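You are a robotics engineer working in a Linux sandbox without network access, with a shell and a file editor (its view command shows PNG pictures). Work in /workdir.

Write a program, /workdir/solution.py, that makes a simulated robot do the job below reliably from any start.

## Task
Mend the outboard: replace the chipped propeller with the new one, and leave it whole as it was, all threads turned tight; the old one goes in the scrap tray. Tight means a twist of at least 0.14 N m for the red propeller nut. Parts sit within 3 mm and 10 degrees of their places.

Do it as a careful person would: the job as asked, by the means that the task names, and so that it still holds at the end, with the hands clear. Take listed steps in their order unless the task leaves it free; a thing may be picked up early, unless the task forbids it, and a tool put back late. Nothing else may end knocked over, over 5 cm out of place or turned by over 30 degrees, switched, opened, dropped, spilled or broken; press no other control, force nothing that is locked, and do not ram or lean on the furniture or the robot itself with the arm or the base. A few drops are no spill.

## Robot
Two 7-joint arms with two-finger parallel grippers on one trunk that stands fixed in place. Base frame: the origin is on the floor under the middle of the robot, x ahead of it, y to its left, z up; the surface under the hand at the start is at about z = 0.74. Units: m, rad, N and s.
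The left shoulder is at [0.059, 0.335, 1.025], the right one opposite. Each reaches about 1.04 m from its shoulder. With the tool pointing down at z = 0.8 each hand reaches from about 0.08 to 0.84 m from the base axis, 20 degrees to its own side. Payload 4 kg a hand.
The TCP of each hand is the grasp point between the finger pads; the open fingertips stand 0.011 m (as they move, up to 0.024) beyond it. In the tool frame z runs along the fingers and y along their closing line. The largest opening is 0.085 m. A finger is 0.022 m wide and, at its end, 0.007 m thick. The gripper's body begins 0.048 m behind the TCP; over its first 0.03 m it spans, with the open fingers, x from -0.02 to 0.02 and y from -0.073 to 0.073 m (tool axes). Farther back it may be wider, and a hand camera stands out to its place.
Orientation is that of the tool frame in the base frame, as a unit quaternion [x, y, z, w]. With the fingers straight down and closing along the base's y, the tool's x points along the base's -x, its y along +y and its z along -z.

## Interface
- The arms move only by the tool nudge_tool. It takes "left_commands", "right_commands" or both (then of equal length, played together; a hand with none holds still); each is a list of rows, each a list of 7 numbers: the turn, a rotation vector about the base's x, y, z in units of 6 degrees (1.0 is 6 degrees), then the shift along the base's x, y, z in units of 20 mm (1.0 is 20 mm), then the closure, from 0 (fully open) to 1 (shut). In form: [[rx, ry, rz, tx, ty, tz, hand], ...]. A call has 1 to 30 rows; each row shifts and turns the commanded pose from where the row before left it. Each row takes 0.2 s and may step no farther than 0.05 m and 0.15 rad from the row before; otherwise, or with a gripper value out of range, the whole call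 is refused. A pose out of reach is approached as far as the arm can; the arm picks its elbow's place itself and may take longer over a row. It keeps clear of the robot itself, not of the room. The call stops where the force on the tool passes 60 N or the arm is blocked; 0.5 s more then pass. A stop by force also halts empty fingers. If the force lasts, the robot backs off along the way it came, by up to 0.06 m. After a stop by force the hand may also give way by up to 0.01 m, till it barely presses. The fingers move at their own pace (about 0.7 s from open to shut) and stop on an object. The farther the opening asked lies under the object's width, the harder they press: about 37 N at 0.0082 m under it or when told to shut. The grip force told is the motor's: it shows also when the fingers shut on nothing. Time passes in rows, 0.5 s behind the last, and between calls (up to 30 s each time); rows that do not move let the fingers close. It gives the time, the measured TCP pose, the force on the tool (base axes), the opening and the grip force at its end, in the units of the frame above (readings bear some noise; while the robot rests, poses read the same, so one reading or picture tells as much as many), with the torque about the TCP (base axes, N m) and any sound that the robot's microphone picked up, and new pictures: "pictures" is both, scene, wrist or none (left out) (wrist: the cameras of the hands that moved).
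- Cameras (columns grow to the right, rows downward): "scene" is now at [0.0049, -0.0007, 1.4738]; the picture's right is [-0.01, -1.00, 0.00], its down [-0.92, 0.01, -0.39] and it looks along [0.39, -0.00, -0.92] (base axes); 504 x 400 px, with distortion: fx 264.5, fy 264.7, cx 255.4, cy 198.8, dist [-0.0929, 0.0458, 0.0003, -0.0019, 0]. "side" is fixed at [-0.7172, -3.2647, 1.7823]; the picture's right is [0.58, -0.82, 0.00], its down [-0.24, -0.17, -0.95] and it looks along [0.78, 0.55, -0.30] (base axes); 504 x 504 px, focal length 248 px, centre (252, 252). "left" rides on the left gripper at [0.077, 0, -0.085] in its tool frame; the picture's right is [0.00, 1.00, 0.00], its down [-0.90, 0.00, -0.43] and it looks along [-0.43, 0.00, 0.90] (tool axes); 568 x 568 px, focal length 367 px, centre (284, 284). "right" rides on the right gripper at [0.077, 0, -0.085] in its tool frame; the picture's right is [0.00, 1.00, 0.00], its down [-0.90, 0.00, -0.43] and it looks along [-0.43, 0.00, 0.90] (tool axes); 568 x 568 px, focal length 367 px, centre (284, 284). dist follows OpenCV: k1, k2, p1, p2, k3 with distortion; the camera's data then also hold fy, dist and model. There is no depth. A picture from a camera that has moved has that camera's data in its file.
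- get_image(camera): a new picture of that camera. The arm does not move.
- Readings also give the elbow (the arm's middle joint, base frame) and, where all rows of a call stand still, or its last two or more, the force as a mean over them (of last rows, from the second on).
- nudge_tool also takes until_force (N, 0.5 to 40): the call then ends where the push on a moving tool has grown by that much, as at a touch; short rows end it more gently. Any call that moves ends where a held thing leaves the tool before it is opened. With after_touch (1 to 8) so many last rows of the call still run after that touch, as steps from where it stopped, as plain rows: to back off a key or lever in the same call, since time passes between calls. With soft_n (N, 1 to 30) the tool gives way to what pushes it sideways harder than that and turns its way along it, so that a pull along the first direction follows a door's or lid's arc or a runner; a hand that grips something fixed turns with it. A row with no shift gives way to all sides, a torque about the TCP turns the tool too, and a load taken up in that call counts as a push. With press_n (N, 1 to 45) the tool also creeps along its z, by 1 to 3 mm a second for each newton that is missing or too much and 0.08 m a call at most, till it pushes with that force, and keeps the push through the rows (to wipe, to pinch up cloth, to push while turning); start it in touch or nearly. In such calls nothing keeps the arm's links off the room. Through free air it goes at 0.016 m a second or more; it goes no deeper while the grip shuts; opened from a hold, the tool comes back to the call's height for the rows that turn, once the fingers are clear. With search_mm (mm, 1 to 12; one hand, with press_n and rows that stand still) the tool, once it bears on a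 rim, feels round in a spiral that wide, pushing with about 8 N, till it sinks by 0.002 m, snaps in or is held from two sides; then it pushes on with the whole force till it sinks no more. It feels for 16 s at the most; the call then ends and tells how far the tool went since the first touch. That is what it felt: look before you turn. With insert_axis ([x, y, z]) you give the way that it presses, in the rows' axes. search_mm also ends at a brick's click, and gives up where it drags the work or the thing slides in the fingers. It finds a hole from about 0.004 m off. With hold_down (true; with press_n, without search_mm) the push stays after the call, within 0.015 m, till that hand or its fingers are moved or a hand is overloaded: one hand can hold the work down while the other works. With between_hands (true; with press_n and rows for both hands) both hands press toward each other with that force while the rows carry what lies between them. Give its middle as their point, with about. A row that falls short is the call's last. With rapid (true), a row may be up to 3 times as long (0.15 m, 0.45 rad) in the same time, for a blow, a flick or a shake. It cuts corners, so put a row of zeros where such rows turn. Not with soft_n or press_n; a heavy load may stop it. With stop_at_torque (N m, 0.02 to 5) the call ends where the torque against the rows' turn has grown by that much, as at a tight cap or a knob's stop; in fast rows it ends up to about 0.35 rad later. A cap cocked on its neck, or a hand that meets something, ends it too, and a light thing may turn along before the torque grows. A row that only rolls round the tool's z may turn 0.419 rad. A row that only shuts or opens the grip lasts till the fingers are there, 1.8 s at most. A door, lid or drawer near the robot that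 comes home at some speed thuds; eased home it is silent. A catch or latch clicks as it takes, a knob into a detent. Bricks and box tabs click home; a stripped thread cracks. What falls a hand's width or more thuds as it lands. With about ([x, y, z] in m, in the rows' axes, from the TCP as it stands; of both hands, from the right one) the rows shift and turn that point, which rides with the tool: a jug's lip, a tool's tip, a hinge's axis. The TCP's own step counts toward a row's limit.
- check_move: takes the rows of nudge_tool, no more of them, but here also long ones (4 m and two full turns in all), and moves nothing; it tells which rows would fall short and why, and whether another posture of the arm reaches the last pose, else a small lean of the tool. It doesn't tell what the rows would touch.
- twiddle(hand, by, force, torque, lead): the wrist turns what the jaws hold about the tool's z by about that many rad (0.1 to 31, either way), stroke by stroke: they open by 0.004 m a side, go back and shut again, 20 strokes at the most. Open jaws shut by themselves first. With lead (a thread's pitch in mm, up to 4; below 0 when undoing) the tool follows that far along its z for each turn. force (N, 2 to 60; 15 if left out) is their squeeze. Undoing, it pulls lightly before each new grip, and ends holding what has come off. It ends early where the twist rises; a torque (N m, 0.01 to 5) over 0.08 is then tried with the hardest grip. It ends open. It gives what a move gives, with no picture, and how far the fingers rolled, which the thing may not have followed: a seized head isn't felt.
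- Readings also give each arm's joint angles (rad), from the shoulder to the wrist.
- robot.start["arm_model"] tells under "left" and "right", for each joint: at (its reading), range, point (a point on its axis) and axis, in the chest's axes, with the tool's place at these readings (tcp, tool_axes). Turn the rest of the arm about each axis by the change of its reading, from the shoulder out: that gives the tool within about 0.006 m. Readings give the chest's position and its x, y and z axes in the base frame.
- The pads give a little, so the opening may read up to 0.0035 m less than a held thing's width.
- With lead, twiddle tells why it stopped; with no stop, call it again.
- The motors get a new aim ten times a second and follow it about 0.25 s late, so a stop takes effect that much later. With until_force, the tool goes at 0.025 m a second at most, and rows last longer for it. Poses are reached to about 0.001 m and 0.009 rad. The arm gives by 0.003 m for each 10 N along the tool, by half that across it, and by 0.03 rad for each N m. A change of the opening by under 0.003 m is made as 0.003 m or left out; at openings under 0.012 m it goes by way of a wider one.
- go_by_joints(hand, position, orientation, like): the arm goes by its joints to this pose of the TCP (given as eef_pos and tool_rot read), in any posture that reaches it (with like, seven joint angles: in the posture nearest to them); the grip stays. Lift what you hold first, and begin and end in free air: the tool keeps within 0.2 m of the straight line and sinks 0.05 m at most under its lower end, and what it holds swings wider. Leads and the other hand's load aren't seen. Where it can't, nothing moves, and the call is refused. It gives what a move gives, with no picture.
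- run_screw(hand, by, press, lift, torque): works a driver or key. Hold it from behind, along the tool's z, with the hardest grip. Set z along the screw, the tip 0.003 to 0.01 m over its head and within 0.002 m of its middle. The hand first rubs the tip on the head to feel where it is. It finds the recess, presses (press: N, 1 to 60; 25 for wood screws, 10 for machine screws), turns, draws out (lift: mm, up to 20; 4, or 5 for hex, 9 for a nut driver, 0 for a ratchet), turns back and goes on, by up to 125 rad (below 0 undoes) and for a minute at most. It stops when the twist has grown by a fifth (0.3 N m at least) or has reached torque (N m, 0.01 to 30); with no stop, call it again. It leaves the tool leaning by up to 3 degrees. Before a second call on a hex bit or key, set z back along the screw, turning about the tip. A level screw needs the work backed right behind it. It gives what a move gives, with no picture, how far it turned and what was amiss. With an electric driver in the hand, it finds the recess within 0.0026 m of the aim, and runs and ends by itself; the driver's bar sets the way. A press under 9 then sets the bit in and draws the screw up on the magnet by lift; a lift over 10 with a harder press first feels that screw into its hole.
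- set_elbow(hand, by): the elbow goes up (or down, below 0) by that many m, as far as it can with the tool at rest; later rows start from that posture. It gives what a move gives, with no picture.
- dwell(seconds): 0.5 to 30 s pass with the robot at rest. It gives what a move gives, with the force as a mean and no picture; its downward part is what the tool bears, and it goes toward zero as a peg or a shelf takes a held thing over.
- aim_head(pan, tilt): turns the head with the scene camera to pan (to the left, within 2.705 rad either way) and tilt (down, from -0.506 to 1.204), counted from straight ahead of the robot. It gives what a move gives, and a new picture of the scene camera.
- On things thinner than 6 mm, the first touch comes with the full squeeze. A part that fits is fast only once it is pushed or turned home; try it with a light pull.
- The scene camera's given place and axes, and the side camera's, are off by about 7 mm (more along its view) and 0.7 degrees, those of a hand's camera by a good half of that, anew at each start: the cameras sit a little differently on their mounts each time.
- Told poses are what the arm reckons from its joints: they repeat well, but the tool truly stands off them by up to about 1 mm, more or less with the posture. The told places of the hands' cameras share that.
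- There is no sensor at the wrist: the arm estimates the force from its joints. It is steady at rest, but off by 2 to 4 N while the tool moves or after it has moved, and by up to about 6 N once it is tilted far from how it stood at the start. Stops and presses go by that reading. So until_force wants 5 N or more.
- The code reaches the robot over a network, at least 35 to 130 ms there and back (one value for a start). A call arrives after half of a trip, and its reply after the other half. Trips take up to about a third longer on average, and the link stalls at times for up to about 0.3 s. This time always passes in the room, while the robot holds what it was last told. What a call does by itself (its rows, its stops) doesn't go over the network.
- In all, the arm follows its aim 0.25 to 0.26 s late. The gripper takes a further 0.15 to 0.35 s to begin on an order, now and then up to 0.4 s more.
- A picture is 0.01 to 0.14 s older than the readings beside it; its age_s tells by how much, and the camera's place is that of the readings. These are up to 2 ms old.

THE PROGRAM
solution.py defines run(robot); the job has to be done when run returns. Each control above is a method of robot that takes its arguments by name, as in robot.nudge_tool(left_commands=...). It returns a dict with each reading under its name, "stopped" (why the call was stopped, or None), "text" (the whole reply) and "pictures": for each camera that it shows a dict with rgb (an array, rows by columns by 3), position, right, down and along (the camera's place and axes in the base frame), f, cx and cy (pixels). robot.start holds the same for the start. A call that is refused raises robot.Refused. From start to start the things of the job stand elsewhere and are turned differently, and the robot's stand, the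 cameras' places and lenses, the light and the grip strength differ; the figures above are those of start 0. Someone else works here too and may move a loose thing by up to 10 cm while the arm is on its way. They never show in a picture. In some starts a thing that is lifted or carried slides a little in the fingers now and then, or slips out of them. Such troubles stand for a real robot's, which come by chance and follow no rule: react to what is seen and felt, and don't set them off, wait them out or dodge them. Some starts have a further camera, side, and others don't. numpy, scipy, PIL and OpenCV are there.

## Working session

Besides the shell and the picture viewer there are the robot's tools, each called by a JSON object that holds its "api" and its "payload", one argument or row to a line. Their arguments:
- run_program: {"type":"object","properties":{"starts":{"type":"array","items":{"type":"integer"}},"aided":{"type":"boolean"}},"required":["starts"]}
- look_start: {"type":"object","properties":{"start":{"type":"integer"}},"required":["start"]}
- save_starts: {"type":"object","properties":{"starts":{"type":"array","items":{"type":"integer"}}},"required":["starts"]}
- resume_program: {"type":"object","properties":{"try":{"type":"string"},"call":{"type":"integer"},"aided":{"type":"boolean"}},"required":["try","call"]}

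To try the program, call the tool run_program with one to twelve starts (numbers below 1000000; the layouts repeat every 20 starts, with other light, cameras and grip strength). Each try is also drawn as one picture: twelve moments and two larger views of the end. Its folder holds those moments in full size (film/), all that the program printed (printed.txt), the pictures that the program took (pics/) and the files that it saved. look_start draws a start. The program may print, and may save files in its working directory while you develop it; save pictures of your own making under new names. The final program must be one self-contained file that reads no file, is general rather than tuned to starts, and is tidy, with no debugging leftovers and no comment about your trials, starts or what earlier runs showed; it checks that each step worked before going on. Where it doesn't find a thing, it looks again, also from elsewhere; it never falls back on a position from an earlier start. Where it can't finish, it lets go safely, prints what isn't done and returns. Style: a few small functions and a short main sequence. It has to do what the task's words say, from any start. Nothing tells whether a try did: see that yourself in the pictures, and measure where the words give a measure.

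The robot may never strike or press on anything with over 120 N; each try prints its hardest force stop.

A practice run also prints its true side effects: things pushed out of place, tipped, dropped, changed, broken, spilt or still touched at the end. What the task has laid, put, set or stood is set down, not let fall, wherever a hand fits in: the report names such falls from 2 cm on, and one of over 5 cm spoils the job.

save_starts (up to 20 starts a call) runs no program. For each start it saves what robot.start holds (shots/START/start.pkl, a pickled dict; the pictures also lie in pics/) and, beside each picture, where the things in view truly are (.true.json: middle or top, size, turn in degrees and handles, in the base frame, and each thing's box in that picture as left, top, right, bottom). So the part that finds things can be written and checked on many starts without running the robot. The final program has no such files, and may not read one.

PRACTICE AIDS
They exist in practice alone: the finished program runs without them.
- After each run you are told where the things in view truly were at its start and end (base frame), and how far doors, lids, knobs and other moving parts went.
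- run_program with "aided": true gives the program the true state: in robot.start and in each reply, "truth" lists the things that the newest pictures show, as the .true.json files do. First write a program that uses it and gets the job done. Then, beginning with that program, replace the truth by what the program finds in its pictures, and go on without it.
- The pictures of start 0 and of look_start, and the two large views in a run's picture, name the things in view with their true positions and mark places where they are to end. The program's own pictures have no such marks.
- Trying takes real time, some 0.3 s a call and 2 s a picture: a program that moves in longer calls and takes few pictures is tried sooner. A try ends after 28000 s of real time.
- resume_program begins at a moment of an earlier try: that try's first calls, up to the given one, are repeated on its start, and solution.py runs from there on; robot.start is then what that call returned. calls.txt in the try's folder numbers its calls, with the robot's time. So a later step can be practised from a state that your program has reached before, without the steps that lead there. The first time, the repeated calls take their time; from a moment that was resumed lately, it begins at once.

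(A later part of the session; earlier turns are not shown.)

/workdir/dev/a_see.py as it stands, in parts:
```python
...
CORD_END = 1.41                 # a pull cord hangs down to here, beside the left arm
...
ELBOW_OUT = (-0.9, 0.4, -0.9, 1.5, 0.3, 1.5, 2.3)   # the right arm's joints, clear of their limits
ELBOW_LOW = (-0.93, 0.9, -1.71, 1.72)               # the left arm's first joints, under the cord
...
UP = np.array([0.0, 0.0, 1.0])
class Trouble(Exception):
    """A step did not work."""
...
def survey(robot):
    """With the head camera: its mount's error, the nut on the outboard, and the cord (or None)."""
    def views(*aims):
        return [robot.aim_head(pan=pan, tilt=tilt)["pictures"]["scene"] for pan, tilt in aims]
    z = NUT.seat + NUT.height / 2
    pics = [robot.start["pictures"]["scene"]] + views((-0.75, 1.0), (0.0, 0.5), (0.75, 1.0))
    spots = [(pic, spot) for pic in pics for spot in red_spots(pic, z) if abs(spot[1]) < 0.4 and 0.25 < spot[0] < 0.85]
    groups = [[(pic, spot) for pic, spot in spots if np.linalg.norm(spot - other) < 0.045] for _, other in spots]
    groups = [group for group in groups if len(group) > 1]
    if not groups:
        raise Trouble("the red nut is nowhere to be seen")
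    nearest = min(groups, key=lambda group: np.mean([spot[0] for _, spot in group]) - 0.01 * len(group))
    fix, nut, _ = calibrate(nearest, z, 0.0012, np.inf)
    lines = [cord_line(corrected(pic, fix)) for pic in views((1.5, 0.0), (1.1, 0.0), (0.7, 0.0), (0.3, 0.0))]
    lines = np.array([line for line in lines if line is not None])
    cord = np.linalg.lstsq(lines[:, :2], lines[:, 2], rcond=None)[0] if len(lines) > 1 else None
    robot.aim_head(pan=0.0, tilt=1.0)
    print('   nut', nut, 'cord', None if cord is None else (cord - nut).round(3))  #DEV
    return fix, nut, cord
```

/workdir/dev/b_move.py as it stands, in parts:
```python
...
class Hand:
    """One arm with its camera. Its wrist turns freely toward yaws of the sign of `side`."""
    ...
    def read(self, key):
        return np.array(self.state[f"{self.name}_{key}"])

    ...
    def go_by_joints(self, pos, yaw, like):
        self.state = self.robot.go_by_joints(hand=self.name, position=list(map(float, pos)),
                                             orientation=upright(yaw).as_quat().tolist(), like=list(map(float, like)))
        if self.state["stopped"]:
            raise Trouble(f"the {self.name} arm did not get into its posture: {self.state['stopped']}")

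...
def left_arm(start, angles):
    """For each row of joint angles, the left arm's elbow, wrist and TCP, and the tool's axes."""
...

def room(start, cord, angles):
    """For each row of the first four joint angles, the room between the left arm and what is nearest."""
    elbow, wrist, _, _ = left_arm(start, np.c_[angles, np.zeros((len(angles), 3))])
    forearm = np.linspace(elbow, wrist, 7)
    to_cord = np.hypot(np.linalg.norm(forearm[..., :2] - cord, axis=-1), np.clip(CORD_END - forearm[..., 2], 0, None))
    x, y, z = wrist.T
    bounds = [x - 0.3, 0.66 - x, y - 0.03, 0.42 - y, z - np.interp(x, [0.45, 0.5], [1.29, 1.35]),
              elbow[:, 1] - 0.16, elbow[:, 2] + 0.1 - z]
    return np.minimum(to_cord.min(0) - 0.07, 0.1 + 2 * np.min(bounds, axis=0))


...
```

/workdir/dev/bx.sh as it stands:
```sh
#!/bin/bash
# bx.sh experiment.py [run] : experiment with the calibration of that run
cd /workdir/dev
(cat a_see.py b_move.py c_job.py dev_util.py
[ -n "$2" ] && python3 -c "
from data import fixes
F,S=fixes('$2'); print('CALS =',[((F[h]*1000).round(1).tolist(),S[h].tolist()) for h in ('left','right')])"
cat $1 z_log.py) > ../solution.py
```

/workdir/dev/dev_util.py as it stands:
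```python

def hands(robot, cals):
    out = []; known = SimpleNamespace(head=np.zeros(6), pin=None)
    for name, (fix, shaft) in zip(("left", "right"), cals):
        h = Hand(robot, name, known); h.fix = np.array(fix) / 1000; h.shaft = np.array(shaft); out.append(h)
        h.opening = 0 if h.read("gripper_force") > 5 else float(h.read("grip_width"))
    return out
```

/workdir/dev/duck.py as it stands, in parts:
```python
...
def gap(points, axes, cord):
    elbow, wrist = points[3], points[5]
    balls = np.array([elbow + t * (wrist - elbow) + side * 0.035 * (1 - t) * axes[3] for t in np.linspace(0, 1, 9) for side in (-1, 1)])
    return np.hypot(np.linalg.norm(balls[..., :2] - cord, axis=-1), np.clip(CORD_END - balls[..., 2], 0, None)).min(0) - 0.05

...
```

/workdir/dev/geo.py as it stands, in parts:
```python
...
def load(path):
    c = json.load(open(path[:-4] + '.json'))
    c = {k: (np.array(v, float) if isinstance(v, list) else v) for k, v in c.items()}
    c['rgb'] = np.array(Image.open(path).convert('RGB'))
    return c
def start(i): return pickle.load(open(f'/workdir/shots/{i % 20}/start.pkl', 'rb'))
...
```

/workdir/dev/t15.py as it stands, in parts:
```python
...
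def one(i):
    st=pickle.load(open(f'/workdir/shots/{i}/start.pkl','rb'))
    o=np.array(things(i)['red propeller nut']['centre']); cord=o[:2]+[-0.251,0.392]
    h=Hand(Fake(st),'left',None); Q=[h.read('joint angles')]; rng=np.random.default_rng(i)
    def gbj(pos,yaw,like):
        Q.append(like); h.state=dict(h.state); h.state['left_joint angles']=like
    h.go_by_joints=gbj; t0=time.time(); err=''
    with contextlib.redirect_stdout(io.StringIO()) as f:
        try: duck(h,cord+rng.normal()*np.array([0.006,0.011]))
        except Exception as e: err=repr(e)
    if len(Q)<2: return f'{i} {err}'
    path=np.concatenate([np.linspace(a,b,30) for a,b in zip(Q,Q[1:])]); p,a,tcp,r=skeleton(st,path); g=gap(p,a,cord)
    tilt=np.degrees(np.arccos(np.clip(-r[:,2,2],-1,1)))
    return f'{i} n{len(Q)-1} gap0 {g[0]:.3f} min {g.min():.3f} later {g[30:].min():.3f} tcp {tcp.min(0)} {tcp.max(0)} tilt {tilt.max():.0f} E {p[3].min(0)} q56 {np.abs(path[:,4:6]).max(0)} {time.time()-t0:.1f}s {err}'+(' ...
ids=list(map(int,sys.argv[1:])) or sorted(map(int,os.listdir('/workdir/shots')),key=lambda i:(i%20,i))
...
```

```bash
kill -- -$(cat /tmp/bash_jobs.1000/76c6f4161430/pid); cd /workdir/dev; free -g | head -2; cat > t17.py <<'E'
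import pickle,sys,os,time,numpy as np
exec(open('a_see.py').read()+open('b_move.py').read())
st=pickle.load(open(f'/workdir/shots/21/start.pkl','rb')); cord=np.array([0.172,0.487])
rng=np.random.default_rng(0); t0=time.time()
nodes = np.r_[[ELBOW_LOW], rng.uniform([-2.7, -1.1, -2.7, 0.5], [2.7, 1.1, 2.7, 2.1], (100000, 4))]
r=room(st,cord,nodes); print(time.time()-t0, r[0], (r>0.04).mean(), (r>0.08).mean())
nodes=nodes[r>0.04]
for R in (0.25,0.35): print(len(cKDTree(nodes).query_pairs(R, output_type="ndarray")))
E
timeout 100 python3 t17.py
```

```text
               total        used        free      shared  buff/cache   available
Mem:               3           0           3           0           0           3
0.19898509979248047 0.10438098820197261 0.05019949800501995 0.027269727302726973
31089
99341
```

```bash
cd /workdir/dev; python3 - <<'E'
s=open('b_move.py').read()
s=s[:s.index('def room(')]+'''def crowding(start, cord, angles):
    """For each row of the left arm's first four angles, a cost that soars near the cord and out of the free space."""
    elbow, wrist, _, _ = left_arm(start, np.c_[angles, np.zeros((len(angles), 3))])
    forearm = np.linspace(elbow, wrist, 7)
    gaps = np.hypot(np.linalg.norm(forearm[..., :2] - cord, axis=-1), np.clip(CORD_END - forearm[..., 2], 0, None))
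    x, y, z = wrist.T
    margins = [x - 0.3, 0.66 - x, y - 0.03, 0.42 - y, z - np.interp(x, [0.45, 0.5], [1.29, 1.35]),
               elbow[:, 1] - 0.16, elbow[:, 2] + 0.1 - z]
    return 1 + np.exp((0.17 - gaps.min(0)) / 0.015) + np.exp(-np.min(margins, axis=0) / 0.007)


def duck(left, cord):
    """Lead the left arm under the cord's end to its working posture, along a map of free postures."""
    start, rng = left.robot.start, np.random.default_rng(0)
    nodes = np.r_[[ELBOW_LOW], rng.uniform([-2.7, -1.1, -2.7, 0.5], [2.7, 1.1, 2.7, 2.1], (150000, 4))]
    costs = crowding(start, cord, nodes)
    nodes, costs = nodes[costs < 100], costs[costs < 100]
    tree = cKDTree(nodes)
    a, b = tree.query_pairs(0.3, output_type="ndarray").T
    links = np.linalg.norm(nodes[a] - nodes[b], axis=1) * (costs[a] + costs[b]) / 2
    to_go = dijkstra(csr_array((links, (a, b)), (len(nodes),) * 2), directed=False, indices=0)
    for _ in range(25):
        here = left.read("joint angles")[:4]
        near = np.array(tree.query_ball_point(here, 0.8))
        costs = np.mean([crowding(start, cord, row) for row in np.linspace(here, nodes[near], 12)], axis=0)
        best = near[np.argmin(0.9 * costs * np.linalg.norm(nodes[near] - here, axis=1) + to_go[near])]
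        wrist = least_squares(lambda v: left_arm(start, np.r_[nodes[best], v, 1.4])[3][0, :, 2] + UP, [0, 1.5]).x
        like = np.r_[nodes[best], wrist, 1.4]
        _, _, (tcp,), (axes,) = left_arm(start, like)
        left.go_by_joints(tcp, np.arctan2(-axes[1, 0], -axes[0, 0]), like)
        print('   want', like.round(2), 'got', left.read("joint angles").round(2), 'cost', crowding(start, cord, np.linspace(here, left.read("joint angles")[:4], 5)).round(), 'togo', round(to_go[best], 1))  #DEV
        if best == 0:
            left.under_cord = True
            return
    raise Trouble("the left arm does not get past the cord")
'''
open('b_move.py','w').write(s)
E
sed -i 's/Pool(4)/Pool(2)/' t15.py; OMP_NUM_THREADS=1 timeout 200 python3 t15.py 1 21 41 60 104 0
```

```text
1 n7 gap0 0.054 min 0.054 later 0.094 tcp [0.35 0.05 0.99] [0.48 0.36 1.18] tilt 2 E [0.06 0.26 1.29] q56 [0.9  1.73] 0.5s 
   want [ 1.31  0.11  0.96  1.42 -0.09  1.66  1.4 ] got [ 1.31  0.11  0.96  1.42 -0.09  1.66  1.4 ] cost [10.  3.  1.  1.  1.] togo 5.0
   want [ 0.88  0.18  0.51  1.43 -0.09  1.55  1.4 ] got [ 0.88  0.18  0.51  1.43 -0.09  1.55  1.4 ] cost [1. 1. 1. 1. 1.] togo 4.3
   want [ 0.51  0.36 -0.13  1.35  0.05  1.44  1.4 ] got [ 0.51  0.36 -0.13  1.35  0.05  1.44  1.4 ] cost [1. 1. 1. 1. 1.] togo 3.5
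   want [ 0.2   0.5  -0.71  1.25  0.32  1.5   1.4 ] got [ 0.2   0.5  -0.71  1.25  0.32  1.5   1.4 ] cost [1. 1. 1. 1. 1.] togo 2.7
   want [-0.09  0.72 -1.24  1.3   0.67  1.57  1.4 ] got [-0.09  0.72 -1.24  1.3   0.67  1.57  1.4 ] cost [1. 1. 1. 1. 1.] togo 1.8
   want [-0.42  0.91 -1.73  1.53  0.9   1.72  1.4 ] got [-0.42  0.91 -1.73  1.53  0.9   1.72  1.4 ] cost [1. 1. 1. 1. 1.] togo 0.9
   want [-0.93  0.9  -1.71  1.72  0.89  1.59  1.4 ] got [-0.93  0.9  -1.71  1.72  0.89  1.59  1.4 ] cost [1. 1. 1. 2. 2.] togo 0.0

21 n12 gap0 0.022 min 0.022 later 0.045 tcp [0.32 0.05 0.99] [0.56 0.39 1.23] tilt 2 E [0.05 0.24 1.27] q56 [0.94 1.89] 0.6s 
   want [ 2.17 -0.96  1.31  1.6   0.94  1.76  1.4 ] got [ 2.17 -0.96  1.31  1.6   0.94  1.76  1.4 ] cost [115.  25.   6.   2.   1.] togo 27.2
   want [ 2.67 -0.82  1.63  1.13  0.86  1.82  1.4 ] got [ 2.67 -0.82  1.63  1.13  0.86  1.82  1.4 ] cost [1. 2. 2. 1. 1.] togo 25.6
   want [ 2.69 -0.12  1.93  1.21  0.11  1.89  1.4 ] got [ 2.69 -0.12  1.93  1.21  0.11  1.89  1.4 ] cost [ 1. 11. 69. 26.  3.] togo 7.4
   want [ 2.49 -0.01  1.91  1.36  0.01  1.78  1.4 ] got [ 2.49 -0.01  1.91  1.36  0.01  1.78  1.4 ] cost [3. 2. 1. 1. 1.] togo 6.8
   want [ 1.82  0.12  1.61  1.51 -0.12  1.64  1.4 ] got [ 1.82  0.12  1.61  1.51 -0.12  1.64  1.4 ] cost [1. 1. 1. 1. 1.] togo 5.9
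   want [ 1.35  0.08  1.08  1.41 -0.07  1.69  1.4 ] got [ 1.35  0.08  1.08  1.41 -0.07  1.69  1.4 ] cost [1. 1. 1. 1. 1.] togo 5.1
   want [ 0.88  0.29  0.5   1.38 -0.14  1.51  1.4 ] got [ 0.88  0.29  0.5   1.38 -0.14  1.51  1.4 ] cost [1. 1. 1. 1. 1.] togo 4.3
   want [ 0.51  0.36 -0.13  1.35  0.05  1.44  1.4 ] got [ 0.51  0.36 -0.13  1.35  0.05  1.44  1.4 ] cost [1. 1. 1. 1. 1.] togo 3.5
   want [ 0.2   0.5  -0.71  1.25  0.32  1.5   1.4 ] got [ 0.2   0.5  -0.71  1.25  0.32  1.5   1.4 ] cost [1. 1. 1. 1. 1.] togo 2.7
   want [-0.09  0.72 -1.24  1.3   0.67  1.57  1.4 ] got [-0.09  0.72 -1.24  1.3   0.67  1.57  1.4 ] cost [1. 1. 1. 1. 1.] togo 1.8
   want [-0.42  0.91 -1.73  1.53  0.9   1.72  1.4 ] got [-0.42  0.91 -1.73  1.53  0.9   1.72  1.4 ] cost [1. 1. 1. 1. 1.] togo 0.9
   want [-0.93  0.9  -1.71  1.72  0.89  1.59  1.4 ] got [-0.93  0.9  -1.71  1.72  0.89  1.59  1.4 ] cost [1. 1. 1. 2. 2.] togo 0.0

41 n8 gap0 0.174 min 0.093 later 0.093 tcp [0.31 0.07 0.99] [0.5  0.36 1.22] tilt 2 E [0.01 0.2  1.27] q56 [0.95 1.84] 0.5s 
   want [-1.06 -0.15 -1.04  1.57 -0.13  1.64  1.4 ] got [-1.06 -0.15 -1.04  1.57 -0.13  1.64  1.4 ] cost [1. 1. 1. 1. 1.] togo 6.3
   want [-0.45 -0.1  -0.72  1.41 -0.07  1.8   1.4 ] got [-0.45 -0.1  -0.72  1.41 -0.07  1.8   1.4 ] cost [1. 1. 1. 1. 2.] togo 5.3
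   want [ 0.25  0.08 -0.43  1.23  0.03  1.84  1.4 ] got [ 0.25  0.08 -0.43  1.23  0.03  1.84  1.4 ] cost [2. 2. 2. 2. 3.] togo 3.7
   want [ 0.3   0.39 -0.5   1.21  0.18  1.58  1.4 ] got [ 0.3   0.39 -0.5   1.21  0.18  1.58  1.4 ] cost [3. 3. 2. 2. 1.] togo 3.0
   want [ 0.03  0.69 -1.1   1.1   0.6   1.67  1.4 ] got [ 0.03  0.69 -1.1   1.1   0.6   1.67  1.4 ] cost [1. 1. 1. 1. 1.] togo 2.0
   want [-0.21  0.82 -1.71  1.33  0.84  1.84  1.4 ] got [-0.21  0.82 -1.71  1.33  0.84  1.84  1.4 ] cost [1. 1. 1. 1. 1.] togo 1.2
   want [-0.75  0.96 -1.84  1.53  0.95  1.81  1.4 ] got [-0.75  0.96 -1.84  1.53  0.95  1.81  1.4 ] cost [1. 1. 1. 1. 1.] togo 0.4
   want [-0.93  0.9  -1.71  1.72  0.89  1.59  1.4 ] got [-0.93  0.9  -1.71  1.72  0.89  1.59  1.4 ] cost [1. 1. 1. 1. 2.] togo 0.0

60 n7 gap0 -0.019 min -0.025 later 0.074 tcp [0.35 0.02 0.99] [0.64 0.36 1.16] tilt 2 E [0.1  0.19 1.29] q56 [0.89 1.86] 0.4s 
   want [ 0.68  0.5   0.05  1.24 -0.02  1.4   1.4 ] got [ 0.68  0.5   0.05  1.24 -0.02  1.4   1.4 ] cost [3238. 3554. 1391.  160.   20.] togo 10.4
   want [ 0.54  0.7   0.13  0.82 -0.08  1.63  1.4 ] got [ 0.54  0.7   0.13  0.82 -0.08  1.63  1.4 ] cost [20.  8.  4.  2.  1.] togo 3.9
   want [ 0.28  0.73 -0.49  0.59  0.34  1.86  1.4 ] got [ 0.28  0.73 -0.49  0.59  0.34  1.86  1.4 ] cost [1. 1. 1. 1. 2.] togo 2.7
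   want [-0.24  0.82 -0.91  0.73  0.63  1.78  1.4 ] got [-0.24  0.82 -0.91  0.73  0.63  1.78  1.4 ] cost [2. 1. 1. 1. 1.] togo 1.8
   want [-0.61  0.71 -1.38  1.22  0.7   1.71  1.4 ] got [-0.61  0.71 -1.38  1.22  0.7   1.71  1.4 ] cost [1. 1. 1. 1. 1.] togo 0.9
   want [-0.87  0.71 -1.68  1.62  0.71  1.61  1.4 ] got [-0.87  0.71 -1.68  1.62  0.71  1.61  1.4 ] cost [1. 1. 1. 1. 1.] togo 0.3
   want [-0.93  0.9  -1.71  1.72  0.89  1.59  1.4 ] got [-0.93  0.9  -1.71  1.72  0.89  1.59  1.4 ] cost [1. 1. 1. 1. 1.] togo 0.0

104 n7 gap0 -0.009 min -0.009 later 0.050 tcp [0.32 0.05 0.99] [0.47 0.36 1.19] tilt 2 E [0.05 0.3  1.26] q56 [0.97 1.78] 0.4s 
   want [-0.8   0.22 -1.29  1.43  0.21  1.64  1.4 ] got [-0.8   0.22 -1.29  1.43  0.21  1.64  1.4 ] cost [480. 195.  75.  28.  11.] togo 6.8
   want [-0.64  0.01 -1.19  1.45  0.01  1.68  1.4 ] got [-0.64  0.01 -1.19  1.45  0.01  1.68  1.4 ] cost [11.  3.  1.  1.  1.] togo 5.6
   want [-0.01  0.15 -0.75  1.28  0.1   1.76  1.4 ] got [-0.01  0.15 -0.75  1.28  0.1   1.76  1.4 ] cost [1. 1. 1. 1. 1.] togo 4.5
   want [ 0.15  0.59 -0.93  1.07  0.47  1.68  1.4 ] got [ 0.15  0.59 -0.93  1.07  0.47  1.68  1.4 ] cost [1. 2. 2. 2. 1.] togo 3.5
   want [-0.1   0.8  -1.41  1.45  0.79  1.54  1.4 ] got [-0.1   0.8  -1.41  1.45  0.79  1.54  1.4 ] cost [1. 1. 1. 1. 1.] togo 2.7
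   want [-0.49  0.99 -1.83  1.59  0.97  1.78  1.4 ] got [-0.49  0.99 -1.83  1.59  0.97  1.78  1.4 ] cost [1. 1. 1. 1. 1.] togo 1.7
   want [-0.93  0.9  -1.71  1.72  0.89  1.59  1.4 ] got [-0.93  0.9  -1.71  1.72  0.89  1.59  1.4 ] cost [1. 1. 2. 4. 7.] togo 0.0

0 n4 gap0 0.003 min 0.003 later 0.051 tcp [0.44 0.13 0.99] [0.49 0.36 1.09] tilt 1 E [0.24 0.38 1.29] q56 [0.89 1.76] 0.3s 
   want [-0.22  0.61 -1.08  1.36  0.53  1.48  1.4 ] got [-0.22  0.61 -1.08  1.36  0.53  1.48  1.4 ] cost [323. 149.  68.  31.  15.] togo 3.5
   want [-0.21  0.72 -1.28  1.33  0.69  1.57  1.4 ] got [-0.21  0.72 -1.28  1.33  0.69  1.57  1.4 ] cost [15.  8.  5.  3.  2.] togo 1.5
   want [-0.61  0.81 -1.67  1.41  0.82  1.76  1.4 ] got [-0.61  0.81 -1.67  1.41  0.82  1.76  1.4 ] cost [2. 2. 1. 1. 1.] togo 0.7
   want [-0.93  0.9  -1.71  1.72  0.89  1.59  1.4 ] got [-0.93  0.9  -1.71  1.72  0.89  1.59  1.4 ] cost [1. 1. 1. 1. 1.] togo 0.0
```

```bash
cd /workdir/dev; python3 - <<'E'
s=open('b_move.py').read()
s=s[:s.index('def crowding(')]+'''def crowding(start, cord, angles):
    """For each row of the left arm's first four angles: a point that stands for the posture,
    and a cost that soars near the cord and outside the free space over the bench."""
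    elbow, wrist, _, _ = left_arm(start, np.c_[angles, np.zeros((len(angles), 3))])
    forearm = np.linspace(elbow, wrist, 9)
    gaps = np.hypot(np.linalg.norm(forearm[..., :2] - cord, axis=-1), np.clip(CORD_END - forearm[..., 2], 0, None))
    x, y, z = wrist.T
    margins = [x - 0.3, 0.66 - x, y - 0.02, 0.42 - y, z - np.interp(x, [0.45, 0.5], [1.29, 1.35]),
               elbow[:, 1] - 0.15, elbow[:, 2] + 0.1 - z]
    cost = 1 + np.exp((0.17 - gaps.min(0)) / 0.015) + np.exp(-np.min(margins, axis=0) / 0.007)
    return np.c_[elbow, 0.5 * wrist, 0.1 * angles], cost


def duck(left, cord):
    """Lead the left arm under the cord's end to its working posture, along a map of postures."""
    start, rng = left.robot.start, np.random.default_rng(0)
    nodes = np.r_[[ELBOW_LOW], rng.uniform([-2.7, -1.1, -2.7, 0.5], [2.7, 1.1, 2.7, 2.1], (200000, 4))]
    nodes = nodes[crowding(start, cord, nodes)[1] < 300]
    points, costs = crowding(start, cord, nodes)
    a, b = cKDTree(points).query_pairs(0.06, output_type="ndarray").T
    links = np.linalg.norm(points[a] - points[b], axis=1) * (costs[a] + costs[b]) / 2
    to_go = dijkstra(csr_array((links, (a, b)), (len(nodes),) * 2), directed=False, indices=0)
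    for _ in range(25):
        here = left.read("joint angles")[:4]
        near = np.flatnonzero(np.linalg.norm(nodes - here, axis=1) < 0.8)
        ways, costs = zip(*[crowding(start, cord, row) for row in np.linspace(here, nodes[near], 15)])
        effort = (np.linalg.norm(np.diff(ways, axis=0), axis=-1) * np.add(costs[1:], costs[:-1]) / 2).sum(0)
        best = near[np.argmin(0.9 * effort + to_go[near])]
        wrist = least_squares(lambda v: left_arm(start, np.r_[nodes[best], v, 1.4])[3][0, :, 2] + UP, [0, 1.5]).x
        like = np.r_[nodes[best], wrist, 1.4]
        _, _, (tcp,), (axes,) = left_arm(start, like)
        left.go_by_joints(tcp, np.arctan2(-axes[1, 0], -axes[0, 0]), like)
        print('   want', like.round(2), 'got', left.read("joint angles").round(2), 'cost', crowding(start, cord, np.linspace(here, left.read("joint angles")[:4], 5))[1].round(), 'togo', round(to_go[best], 2), len(links))  #DEV
        if best == 0:
            left.under_cord = True
            return
    raise Trouble("the left arm does not get past the cord")
'''
open('b_move.py','w').write(s)
s=open('t15.py').read()
s=s.replace("    return f'{i} n{len","    rob=min((lambda g:g.min()-min(g[0],0.02))(gap(p,a,cord+d)) for d in ([.012,0],[-.012,0],[0,.015],[0,-.015]))\n    return f'{i} rob {rob:.3f} n{len")
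open('t15.py','w').write(s)
E
OMP_NUM_THREADS=1 timeout 200 python3 t15.py 21 60 | cut -c1-200;  OMP_NUM_THREADS=1 timeout 400 python3 t15.py > t15.out; sort -k3 -g t15.out | head -25 | cut -c1-160; awk '{print $4}' t15.out | sort | uniq -c | xargs; sort -k10 -g t15.out | head -8 | cut -c1-160; grep -c Trouble t15.out
```

```text
21 rob 0.000 n14 gap0 0.022 min 0.022 later 0.041 tcp [0.36 0.05 0.99] [0.56 0.36 1.17] tilt 2 E [0.06 0.26 1.25] q56 [0.97 1.86] 1.1s 
   want [ 2.24 -1.03  1.24  1.71  0.97  1.77  1.4 ] got [ 2.24 -1.03  1.24  1.71  0.97  1.77  1.4 ] cost [117.  16.   3.   1.   1.] togo 10.34 206721
   want [ 2.63 -0.95  1.16  1.66  0.88  1.84  1.4 ] got [ 2.63 -0.95  1.16  1.66  0.88  1.84  1.4 ] cost [1. 1. 1. 1. 1.] togo 10.11 206721
   want [ 2.67 -0.82  1.63  1.13  0.86  1.82  1.4 ] got [ 2.67 -0.82  1.63  1.13  0.86  1.82  1.4 ] cost [1. 1. 1. 1. 1.] togo 9.82 206721
   want [ 2.69 -0.32  2.07  1.37  0.28  1.61  1.4 ] got [ 2.69 -0.32  2.07  1.37  0.28  1.61  1.4 ] cost [ 1.  5. 29. 64. 31.] togo 2.64 206721
   want [ 2.68 -0.14  2.21  1.52  0.11  1.54  1.4 ] got [ 2.68 -0.14  2.21  1.52  0.11  1.54  1.4 ] cost [31. 18. 10.  5.  3.] togo 1.36 206721
   want [ 2.12  0.02  1.84  1.53 -0.02  1.61  1.4 ] got [ 2.12  0.02  1.84  1.53 -0.02  1.61  1.4 ] cost [3. 2. 1. 1. 1.] togo 1.2 206721
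   want [ 1.55  0.12  1.37  1.43 -0.12  1.69  1.4 ] got [ 1.55  0.12  1.37  1.43 -0.12  1.69  1.4 ] cost [1. 1. 1. 1. 1.] togo 1.11 206721
   want [ 1.08  0.17  0.86  1.44 -0.13  1.6   1.4 ] got [ 1.08  0.17  0.86  1.44 -0.13  1.6   1.4 ] cost [1. 1. 1. 1. 1.] togo 1.02 206721
   want [ 0.7   0.26  0.24  1.31 -0.06  1.58  1.4 ] got [ 0.7   0.26  0.24  1.31 -0.06  1.58  1.4 ] cost [1. 1. 1. 1. 1.] togo 0.92 206721
   want [ 0.41  0.41 -0.21  1.08  0.08  1.66  1.4 ] got [ 0.41  0.41 -0.21  1.08  0.08  1.66  1.4 ] cost [1. 1. 1. 1. 1.] togo 0.82 206721
   want [ 0.15  0.59 -0.93  1.07  0.47  1.68  1.4 ] got [ 0.15  0.59 -0.93  1.07  0.47  1.68  1.4 ] cost [1. 1. 1. 1. 1.] togo 0.69 206721
   want [-0.1   0.8  -1.41  1.45  0.79  1.54  1.4 ] got [-0.1   0.8  -1.41  1.45  0.79  1.54  1.4 ] cost [1. 1. 1. 1. 1.] togo 0.53 206721
   want [-0.73  0.95 -1.86  1.47  0.96  1.86  1.4 ] got [-0.73  0.95 -1.86  1.47  0.96  1.86  1.4 ] cost [1. 1. 1. 1. 2.] togo 0.17 206721
   want [-0.93  0.9  -1.71  1.72  0.89  1.59  1.4 ] got [-0.93  0.9  -1.71  1.72  0.89  1.59  1.4 ] cost [2. 1. 1. 2. 2.] togo 0.0 206721

60 rob -0.000 n10 gap0 -0.019 min -0.019 later 0.021 tcp [0.3  0.02 0.99] [0.64 0.41 1.22] tilt 2 E [0.08 0.15 1.29] q56 [0.89 1.86] 0.8s 
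   want [ 1.13  0.19  0.32  1.11 -0.06  1.86  1.4 ] got [ 1.13  0.19  0.32  1.11 -0.06  1.86  1.4 ] cost [3212. 1815.  774.  407.  170.] togo 8.46 76785
   want [ 1.47  0.31  0.95  1.21 -0.25  1.74  1.4 ] got [ 1.47  0.31  0.95  1.21 -0.25  1.74  1.4 ] cost [170.  75.  30.  12.   5.] togo 1.89 76785
   want [ 0.85  0.6   1.06  1.27 -0.51  1.55  1.4 ] got [ 0.85  0.6   1.06  1.27 -0.51  1.55  1.4 ] cost [5. 3. 2. 2. 2.] togo 1.12 76785
   want [ 0.48  0.8   0.84  0.72 -0.58  1.78  1.4 ] got [ 0.48  0.8   0.84  0.72 -0.58  1.78  1.4 ] cost [2. 1. 1. 1. 1.] togo 0.8 76785
   want [ 0.25  0.75  0.2   0.53 -0.14  1.86  1.4 ] got [ 0.25  0.75  0.2   0.53 -0.14  1.86  1.4 ] cost [1. 1. 1. 1. 1.] togo 0.66 76785
   want [ 0.06  0.76 -0.35  0.65  0.24  1.76  1.4 ] got [ 0.06  0.76 -0.35  0.65  0.24  1.76  1.4 ] cost [1. 1. 1. 1. 1.] togo 0.55 76785
   want [-0.24  0.82 -0.91  0.73  0.63  1.78  1.4 ] got [-0.24  0.82 -0.91  0.73  0.63  1.78  1.4 ] cost [1. 1. 1. 1. 1.] togo 0.38 76785
   want [-0.74  0.76 -1.3   1.2   0.73  1.66  1.4 ] got [-0.74  0.76 -1.3   1.2   0.73  1.66  1.4 ] cost [1. 1. 1. 1. 1.] togo 0.17 76785
   want [-0.88  0.82 -1.7   1.41  0.84  1.78  1.4 ] got [-0.88  0.82 -1.7   1.41  0.84  1.78  1.4 ] cost [1. 1. 1. 1. 1.] togo 0.08 76785
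   want [-0.93  0.9  -1.71  1.72  0.89  1.59  1.4 ] got [-0.93  0.9  -1.71  1.72  0.89  1.59  1.4 ] cost [1. 1. 1. 1. 1.] togo 0.0 76785

52 rob -0.001 n10 gap0 0.025 min 0.024 later 0.045 tcp [0.33 0.03 0.99] [0.64 0.38 1.19] tilt 2 E [0.06 0.18 1.29] q56 [0.89 1.83] 0.7s 
0 rob 0.000 n2 gap0 0.003 min 0.003 later 0.095 tcp [0.44 0.14 0.99] [0.47 0.36 1.09] tilt 1 E [0.24 0.38 1.29] q56 [0.89 1.72] 0.5s 
10 rob 0.000 n9 gap0 -0.020 min -0.020 later 0.060 tcp [0.4  0.03 0.99] [0.64 0.38 1.13] tilt 2 E [0.12 0.14 1.29] q56 [0.89 1.85] 0.6s 
104 rob 0.000 n8 gap0 -0.009 min -0.009 later 0.070 tcp [0.36 0.07 0.99] [0.5  0.36 1.17] tilt 3 E [0.1  0.3  1.26] q56 [0.97 1.84] 0.8s 
12 rob -0.000 n8 gap0 0.021 min 0.021 later 0.066 tcp [0.33 0.04 0.99] [0.56 0.38 1.2 ] tilt 2 E [0.1  0.19 1.29] q56 [0.89 1.85] 0.7s 
124 rob 0.000 n9 gap0 0.031 min 0.031 later 0.071 tcp [0.32 0.06 0.99] [0.49 0.36 1.16] tilt 3 E [0.05 0.28 1.26] q56 [0.98 1.81] 0.8s 
13 rob 0.000 n9 gap0 0.015 min 0.015 later 0.059 tcp [0.37 0.01 0.99] [0.64 0.38 1.16] tilt 2 E [0.1  0.15 1.29] q56 [0.89 1.84] 0.6s 
17 rob 0.000 n8 gap0 0.003 min 0.003 later 0.062 tcp [0.32 0.04 0.99] [0.61 0.36 1.18] tilt 2 E [0.1  0.19 1.27] q56 [0.95 1.84] 0.7s 
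19 rob 0.000 n9 gap0 -0.005 min -0.005 later 0.059 tcp [ 0.45 -0.    0.99] [0.64 0.38 1.19] tilt 2 E [0.21 0.15 1.29] q56 [0.89 1.95] 0.7s 
20 rob 0.000 n5 gap0 0.017 min 0.017 later 0.095 tcp [0.45 0.03 0.99] [0.6  0.38 1.13] tilt 2 E [0.22 0.25 1.29] q56 [0.89 1.85] 0.6s 
21 rob 0.000 n14 gap0 0.022 min 0.022 later 0.041 tcp [0.36 0.05 0.99] [0.56 0.36 1.17] tilt 2 E [0.06 0.26 1.25] q56 [0.97 1.86] 1.0s 
25 rob 0.000 n9 gap0 -0.005 min -0.005 later 0.048 tcp [0.39 0.04 0.99] [0.56 0.38 1.11] tilt 2 E [0.13 0.19 1.29] q56 [0.89 1.85] 0.7s 
27 rob 0.000 n9 gap0 0.022 min 0.022 later 0.045 tcp [0.33 0.06 0.99] [0.62 0.38 1.18] tilt 2 E [0.08 0.19 1.29] q56 [0.91 1.81] 0.7s 
28 rob 0.000 n9 gap0 0.013 min 0.013 later 0.075 tcp [0.43 0.03 0.99] [0.62 0.38 1.14] tilt 2 E [0.17 0.15 1.27] q56 [1.03 1.85] 0.7s 
31 rob 0.000 n8 gap0 0.028 min 0.028 later 0.083 tcp [0.37 0.05 0.99] [0.6  0.36 1.14] tilt 2 E [0.12 0.22 1.27] q56 [0.98 1.83] 0.8s 
32 rob 0.000 n8 gap0 -0.007 min -0.007 later 0.035 tcp [0.4  0.04 0.99] [0.56 0.38 1.16] tilt 2 E [0.13 0.2  1.29] q56 [0.89 1.85] 0.7s 
33 rob 0.000 n10 gap0 -0.019 min -0.019 later 0.028 tcp [0.33 0.02 0.99] [0.64 0.41 1.16] tilt 2 E [0.07 0.14 1.29] q56 [0.89 1.86] 0.6s 
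37 rob 0.000 n9 gap0 -0.003 min -0.003 later 0.062 tcp [0.31 0.05 0.99] [0.61 0.36 1.11] tilt 2 E [0.09 0.19 1.27] q56 [0.95 1.84] 0.7s 
39 rob 0.000 n8 gap0 -0.016 min -0.016 later 0.046 tcp [0.43 0.02 0.99] [0.64 0.38 1.13] tilt 2 E [0.15 0.15 1.29] q56 [0.91 1.84] 0.6s 
40 rob 0.000 n4 gap0 0.016 min 0.016 later 0.095 tcp [0.45 0.17 0.99] [0.54 0.38 1.09] tilt 1 E [0.24 0.35 1.29] q56 [0.91 1.81] 0.6s 
42 rob 0.000 n7 gap0 0.027 min 0.027 later 0.076 tcp [0.4  0.04 0.99] [0.57 0.36 1.11] tilt 2 E [0.13 0.22 1.27] q56 [1.03 1.85] 0.8s 
45 rob 0.000 n9 gap0 -0.007 min -0.007 later 0.020 tcp [0.34 0.03 0.99] [0.56 0.36 1.17] tilt 3 E [0.1  0.19 1.29] q56 [0.89 1.84] 0.8s 
46 rob 0.000 n9 gap0 -0.006 min -0.006 later 0.020 tcp [0.34 0.03 0.99] [0.56 0.36 1.13] tilt 3 E [0.1  0.19 1.29] q56 [0.89 1.84] 0.6s 
47 rob 0.000 n8 gap0 -0.005 min -0.005 later 0.043 tcp [0.42 0.04 0.99] [0.63 0.38 1.13] tilt 2 E [0.14 0.2  1.29] q56 [0.91 1.81] 0.6s 
48 rob 0.000 n11 gap0 -0.016 min -0.016 later 0.051 tcp [0.31 0.02 0.99] [0.62 0.38 1.14] tilt 2 E [0.1  0.15 1.27] q56 [1.03 1.85] 0.7s 
12 n10 3 n11 1 n14 1 n2 3 n3 2 n4 5 n5 9 n6 22 n7 27 n8 20 n9
45 rob 0.000 n9 gap0 -0.007 min -0.007 later 0.020 tcp [0.34 0.03 0.99] [0.56 0.36 1.17] tilt 3 E [0.1  0.19 1.29] q56 [0.89 1.84] 0.8s 
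46 rob 0.000 n9 gap0 -0.006 min -0.006 later 0.020 tcp [0.34 0.03 0.99] [0.56 0.36 1.13] tilt 3 E [0.1  0.19 1.29] q56 [0.89 1.84] 0.6s 
6 rob 0.000 n10 gap0 -0.015 min -0.015 later 0.020 tcp [0.32 0.05 0.99] [0.61 0.38 1.11] tilt 2 E [0.08 0.2  1.29] q56 [0.91 1.81] 0.7s 
60 rob -0.000 n10 gap0 -0.019 min -0.019 later 0.021 tcp [0.3  0.02 0.99] [0.64 0.41 1.22] tilt 2 E [0.08 0.15 1.29] q56 [0.89 1.86] 0.7s 
33 rob 0.000 n10 gap0 -0.019 min -0.019 later 0.028 tcp [0.33 0.02 0.99] [0.64 0.41 1.16] tilt 2 E [0.07 0.14 1.29] q56 [0.89 1.86] 0.6s 
70 rob 0.000 n11 gap0 -0.009 min -0.009 later 0.028 tcp [0.29 0.02 0.99] [0.66 0.41 1.18] tilt 2 E [0.08 0.15 1.29] q56 [0.89 1.78] 0.6s 
66 rob 0.000 n9 gap0 -0.006 min -0.006 later 0.030 tcp [0.39 0.04 0.99] [0.56 0.38 1.12] tilt 2 E [0.12 0.19 1.29] q56 [0.89 1.85] 0.6s 
7 rob -0.000 n9 gap0 0.014 min 0.014 later 0.032 tcp [0.3  0.04 0.99] [0.56 0.38 1.2 ] tilt 2 E [0.09 0.19 1.29] q56 [0.89 1.85] 0.6s 
0
```

```bash
cd /workdir/dev; python3 - <<'E'
s=open('a_see.py').read()
s=s.replace("if len(lines) > 1 else None\n","if len(lines) > 1 else np.full(2, np.inf)\n").replace("and the cord (or None).","and the cord (far off if there is none).").replace("None if cord is None else (cord - nut).round(3)","(cord - nut).round(3)")
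open('a_see.py','w').write(s)
E
cat > x11.py <<'E'

def run(robot):
    known = SimpleNamespace(head=None, pin=None)
    left, right = Hand(robot, "left", known), Hand(robot, "right", known)
    right.known.head, nut, cord = survey(robot)
    right.go_by_joints([0.42, nut[1] - 0.35, 1.08], -0.5, ELBOW_OUT)
    print('   right', right.read("joint angles"))
    duck(left, cord)
    print('ok')
E
./bx.sh x11.py
```

```text
(no output)
```

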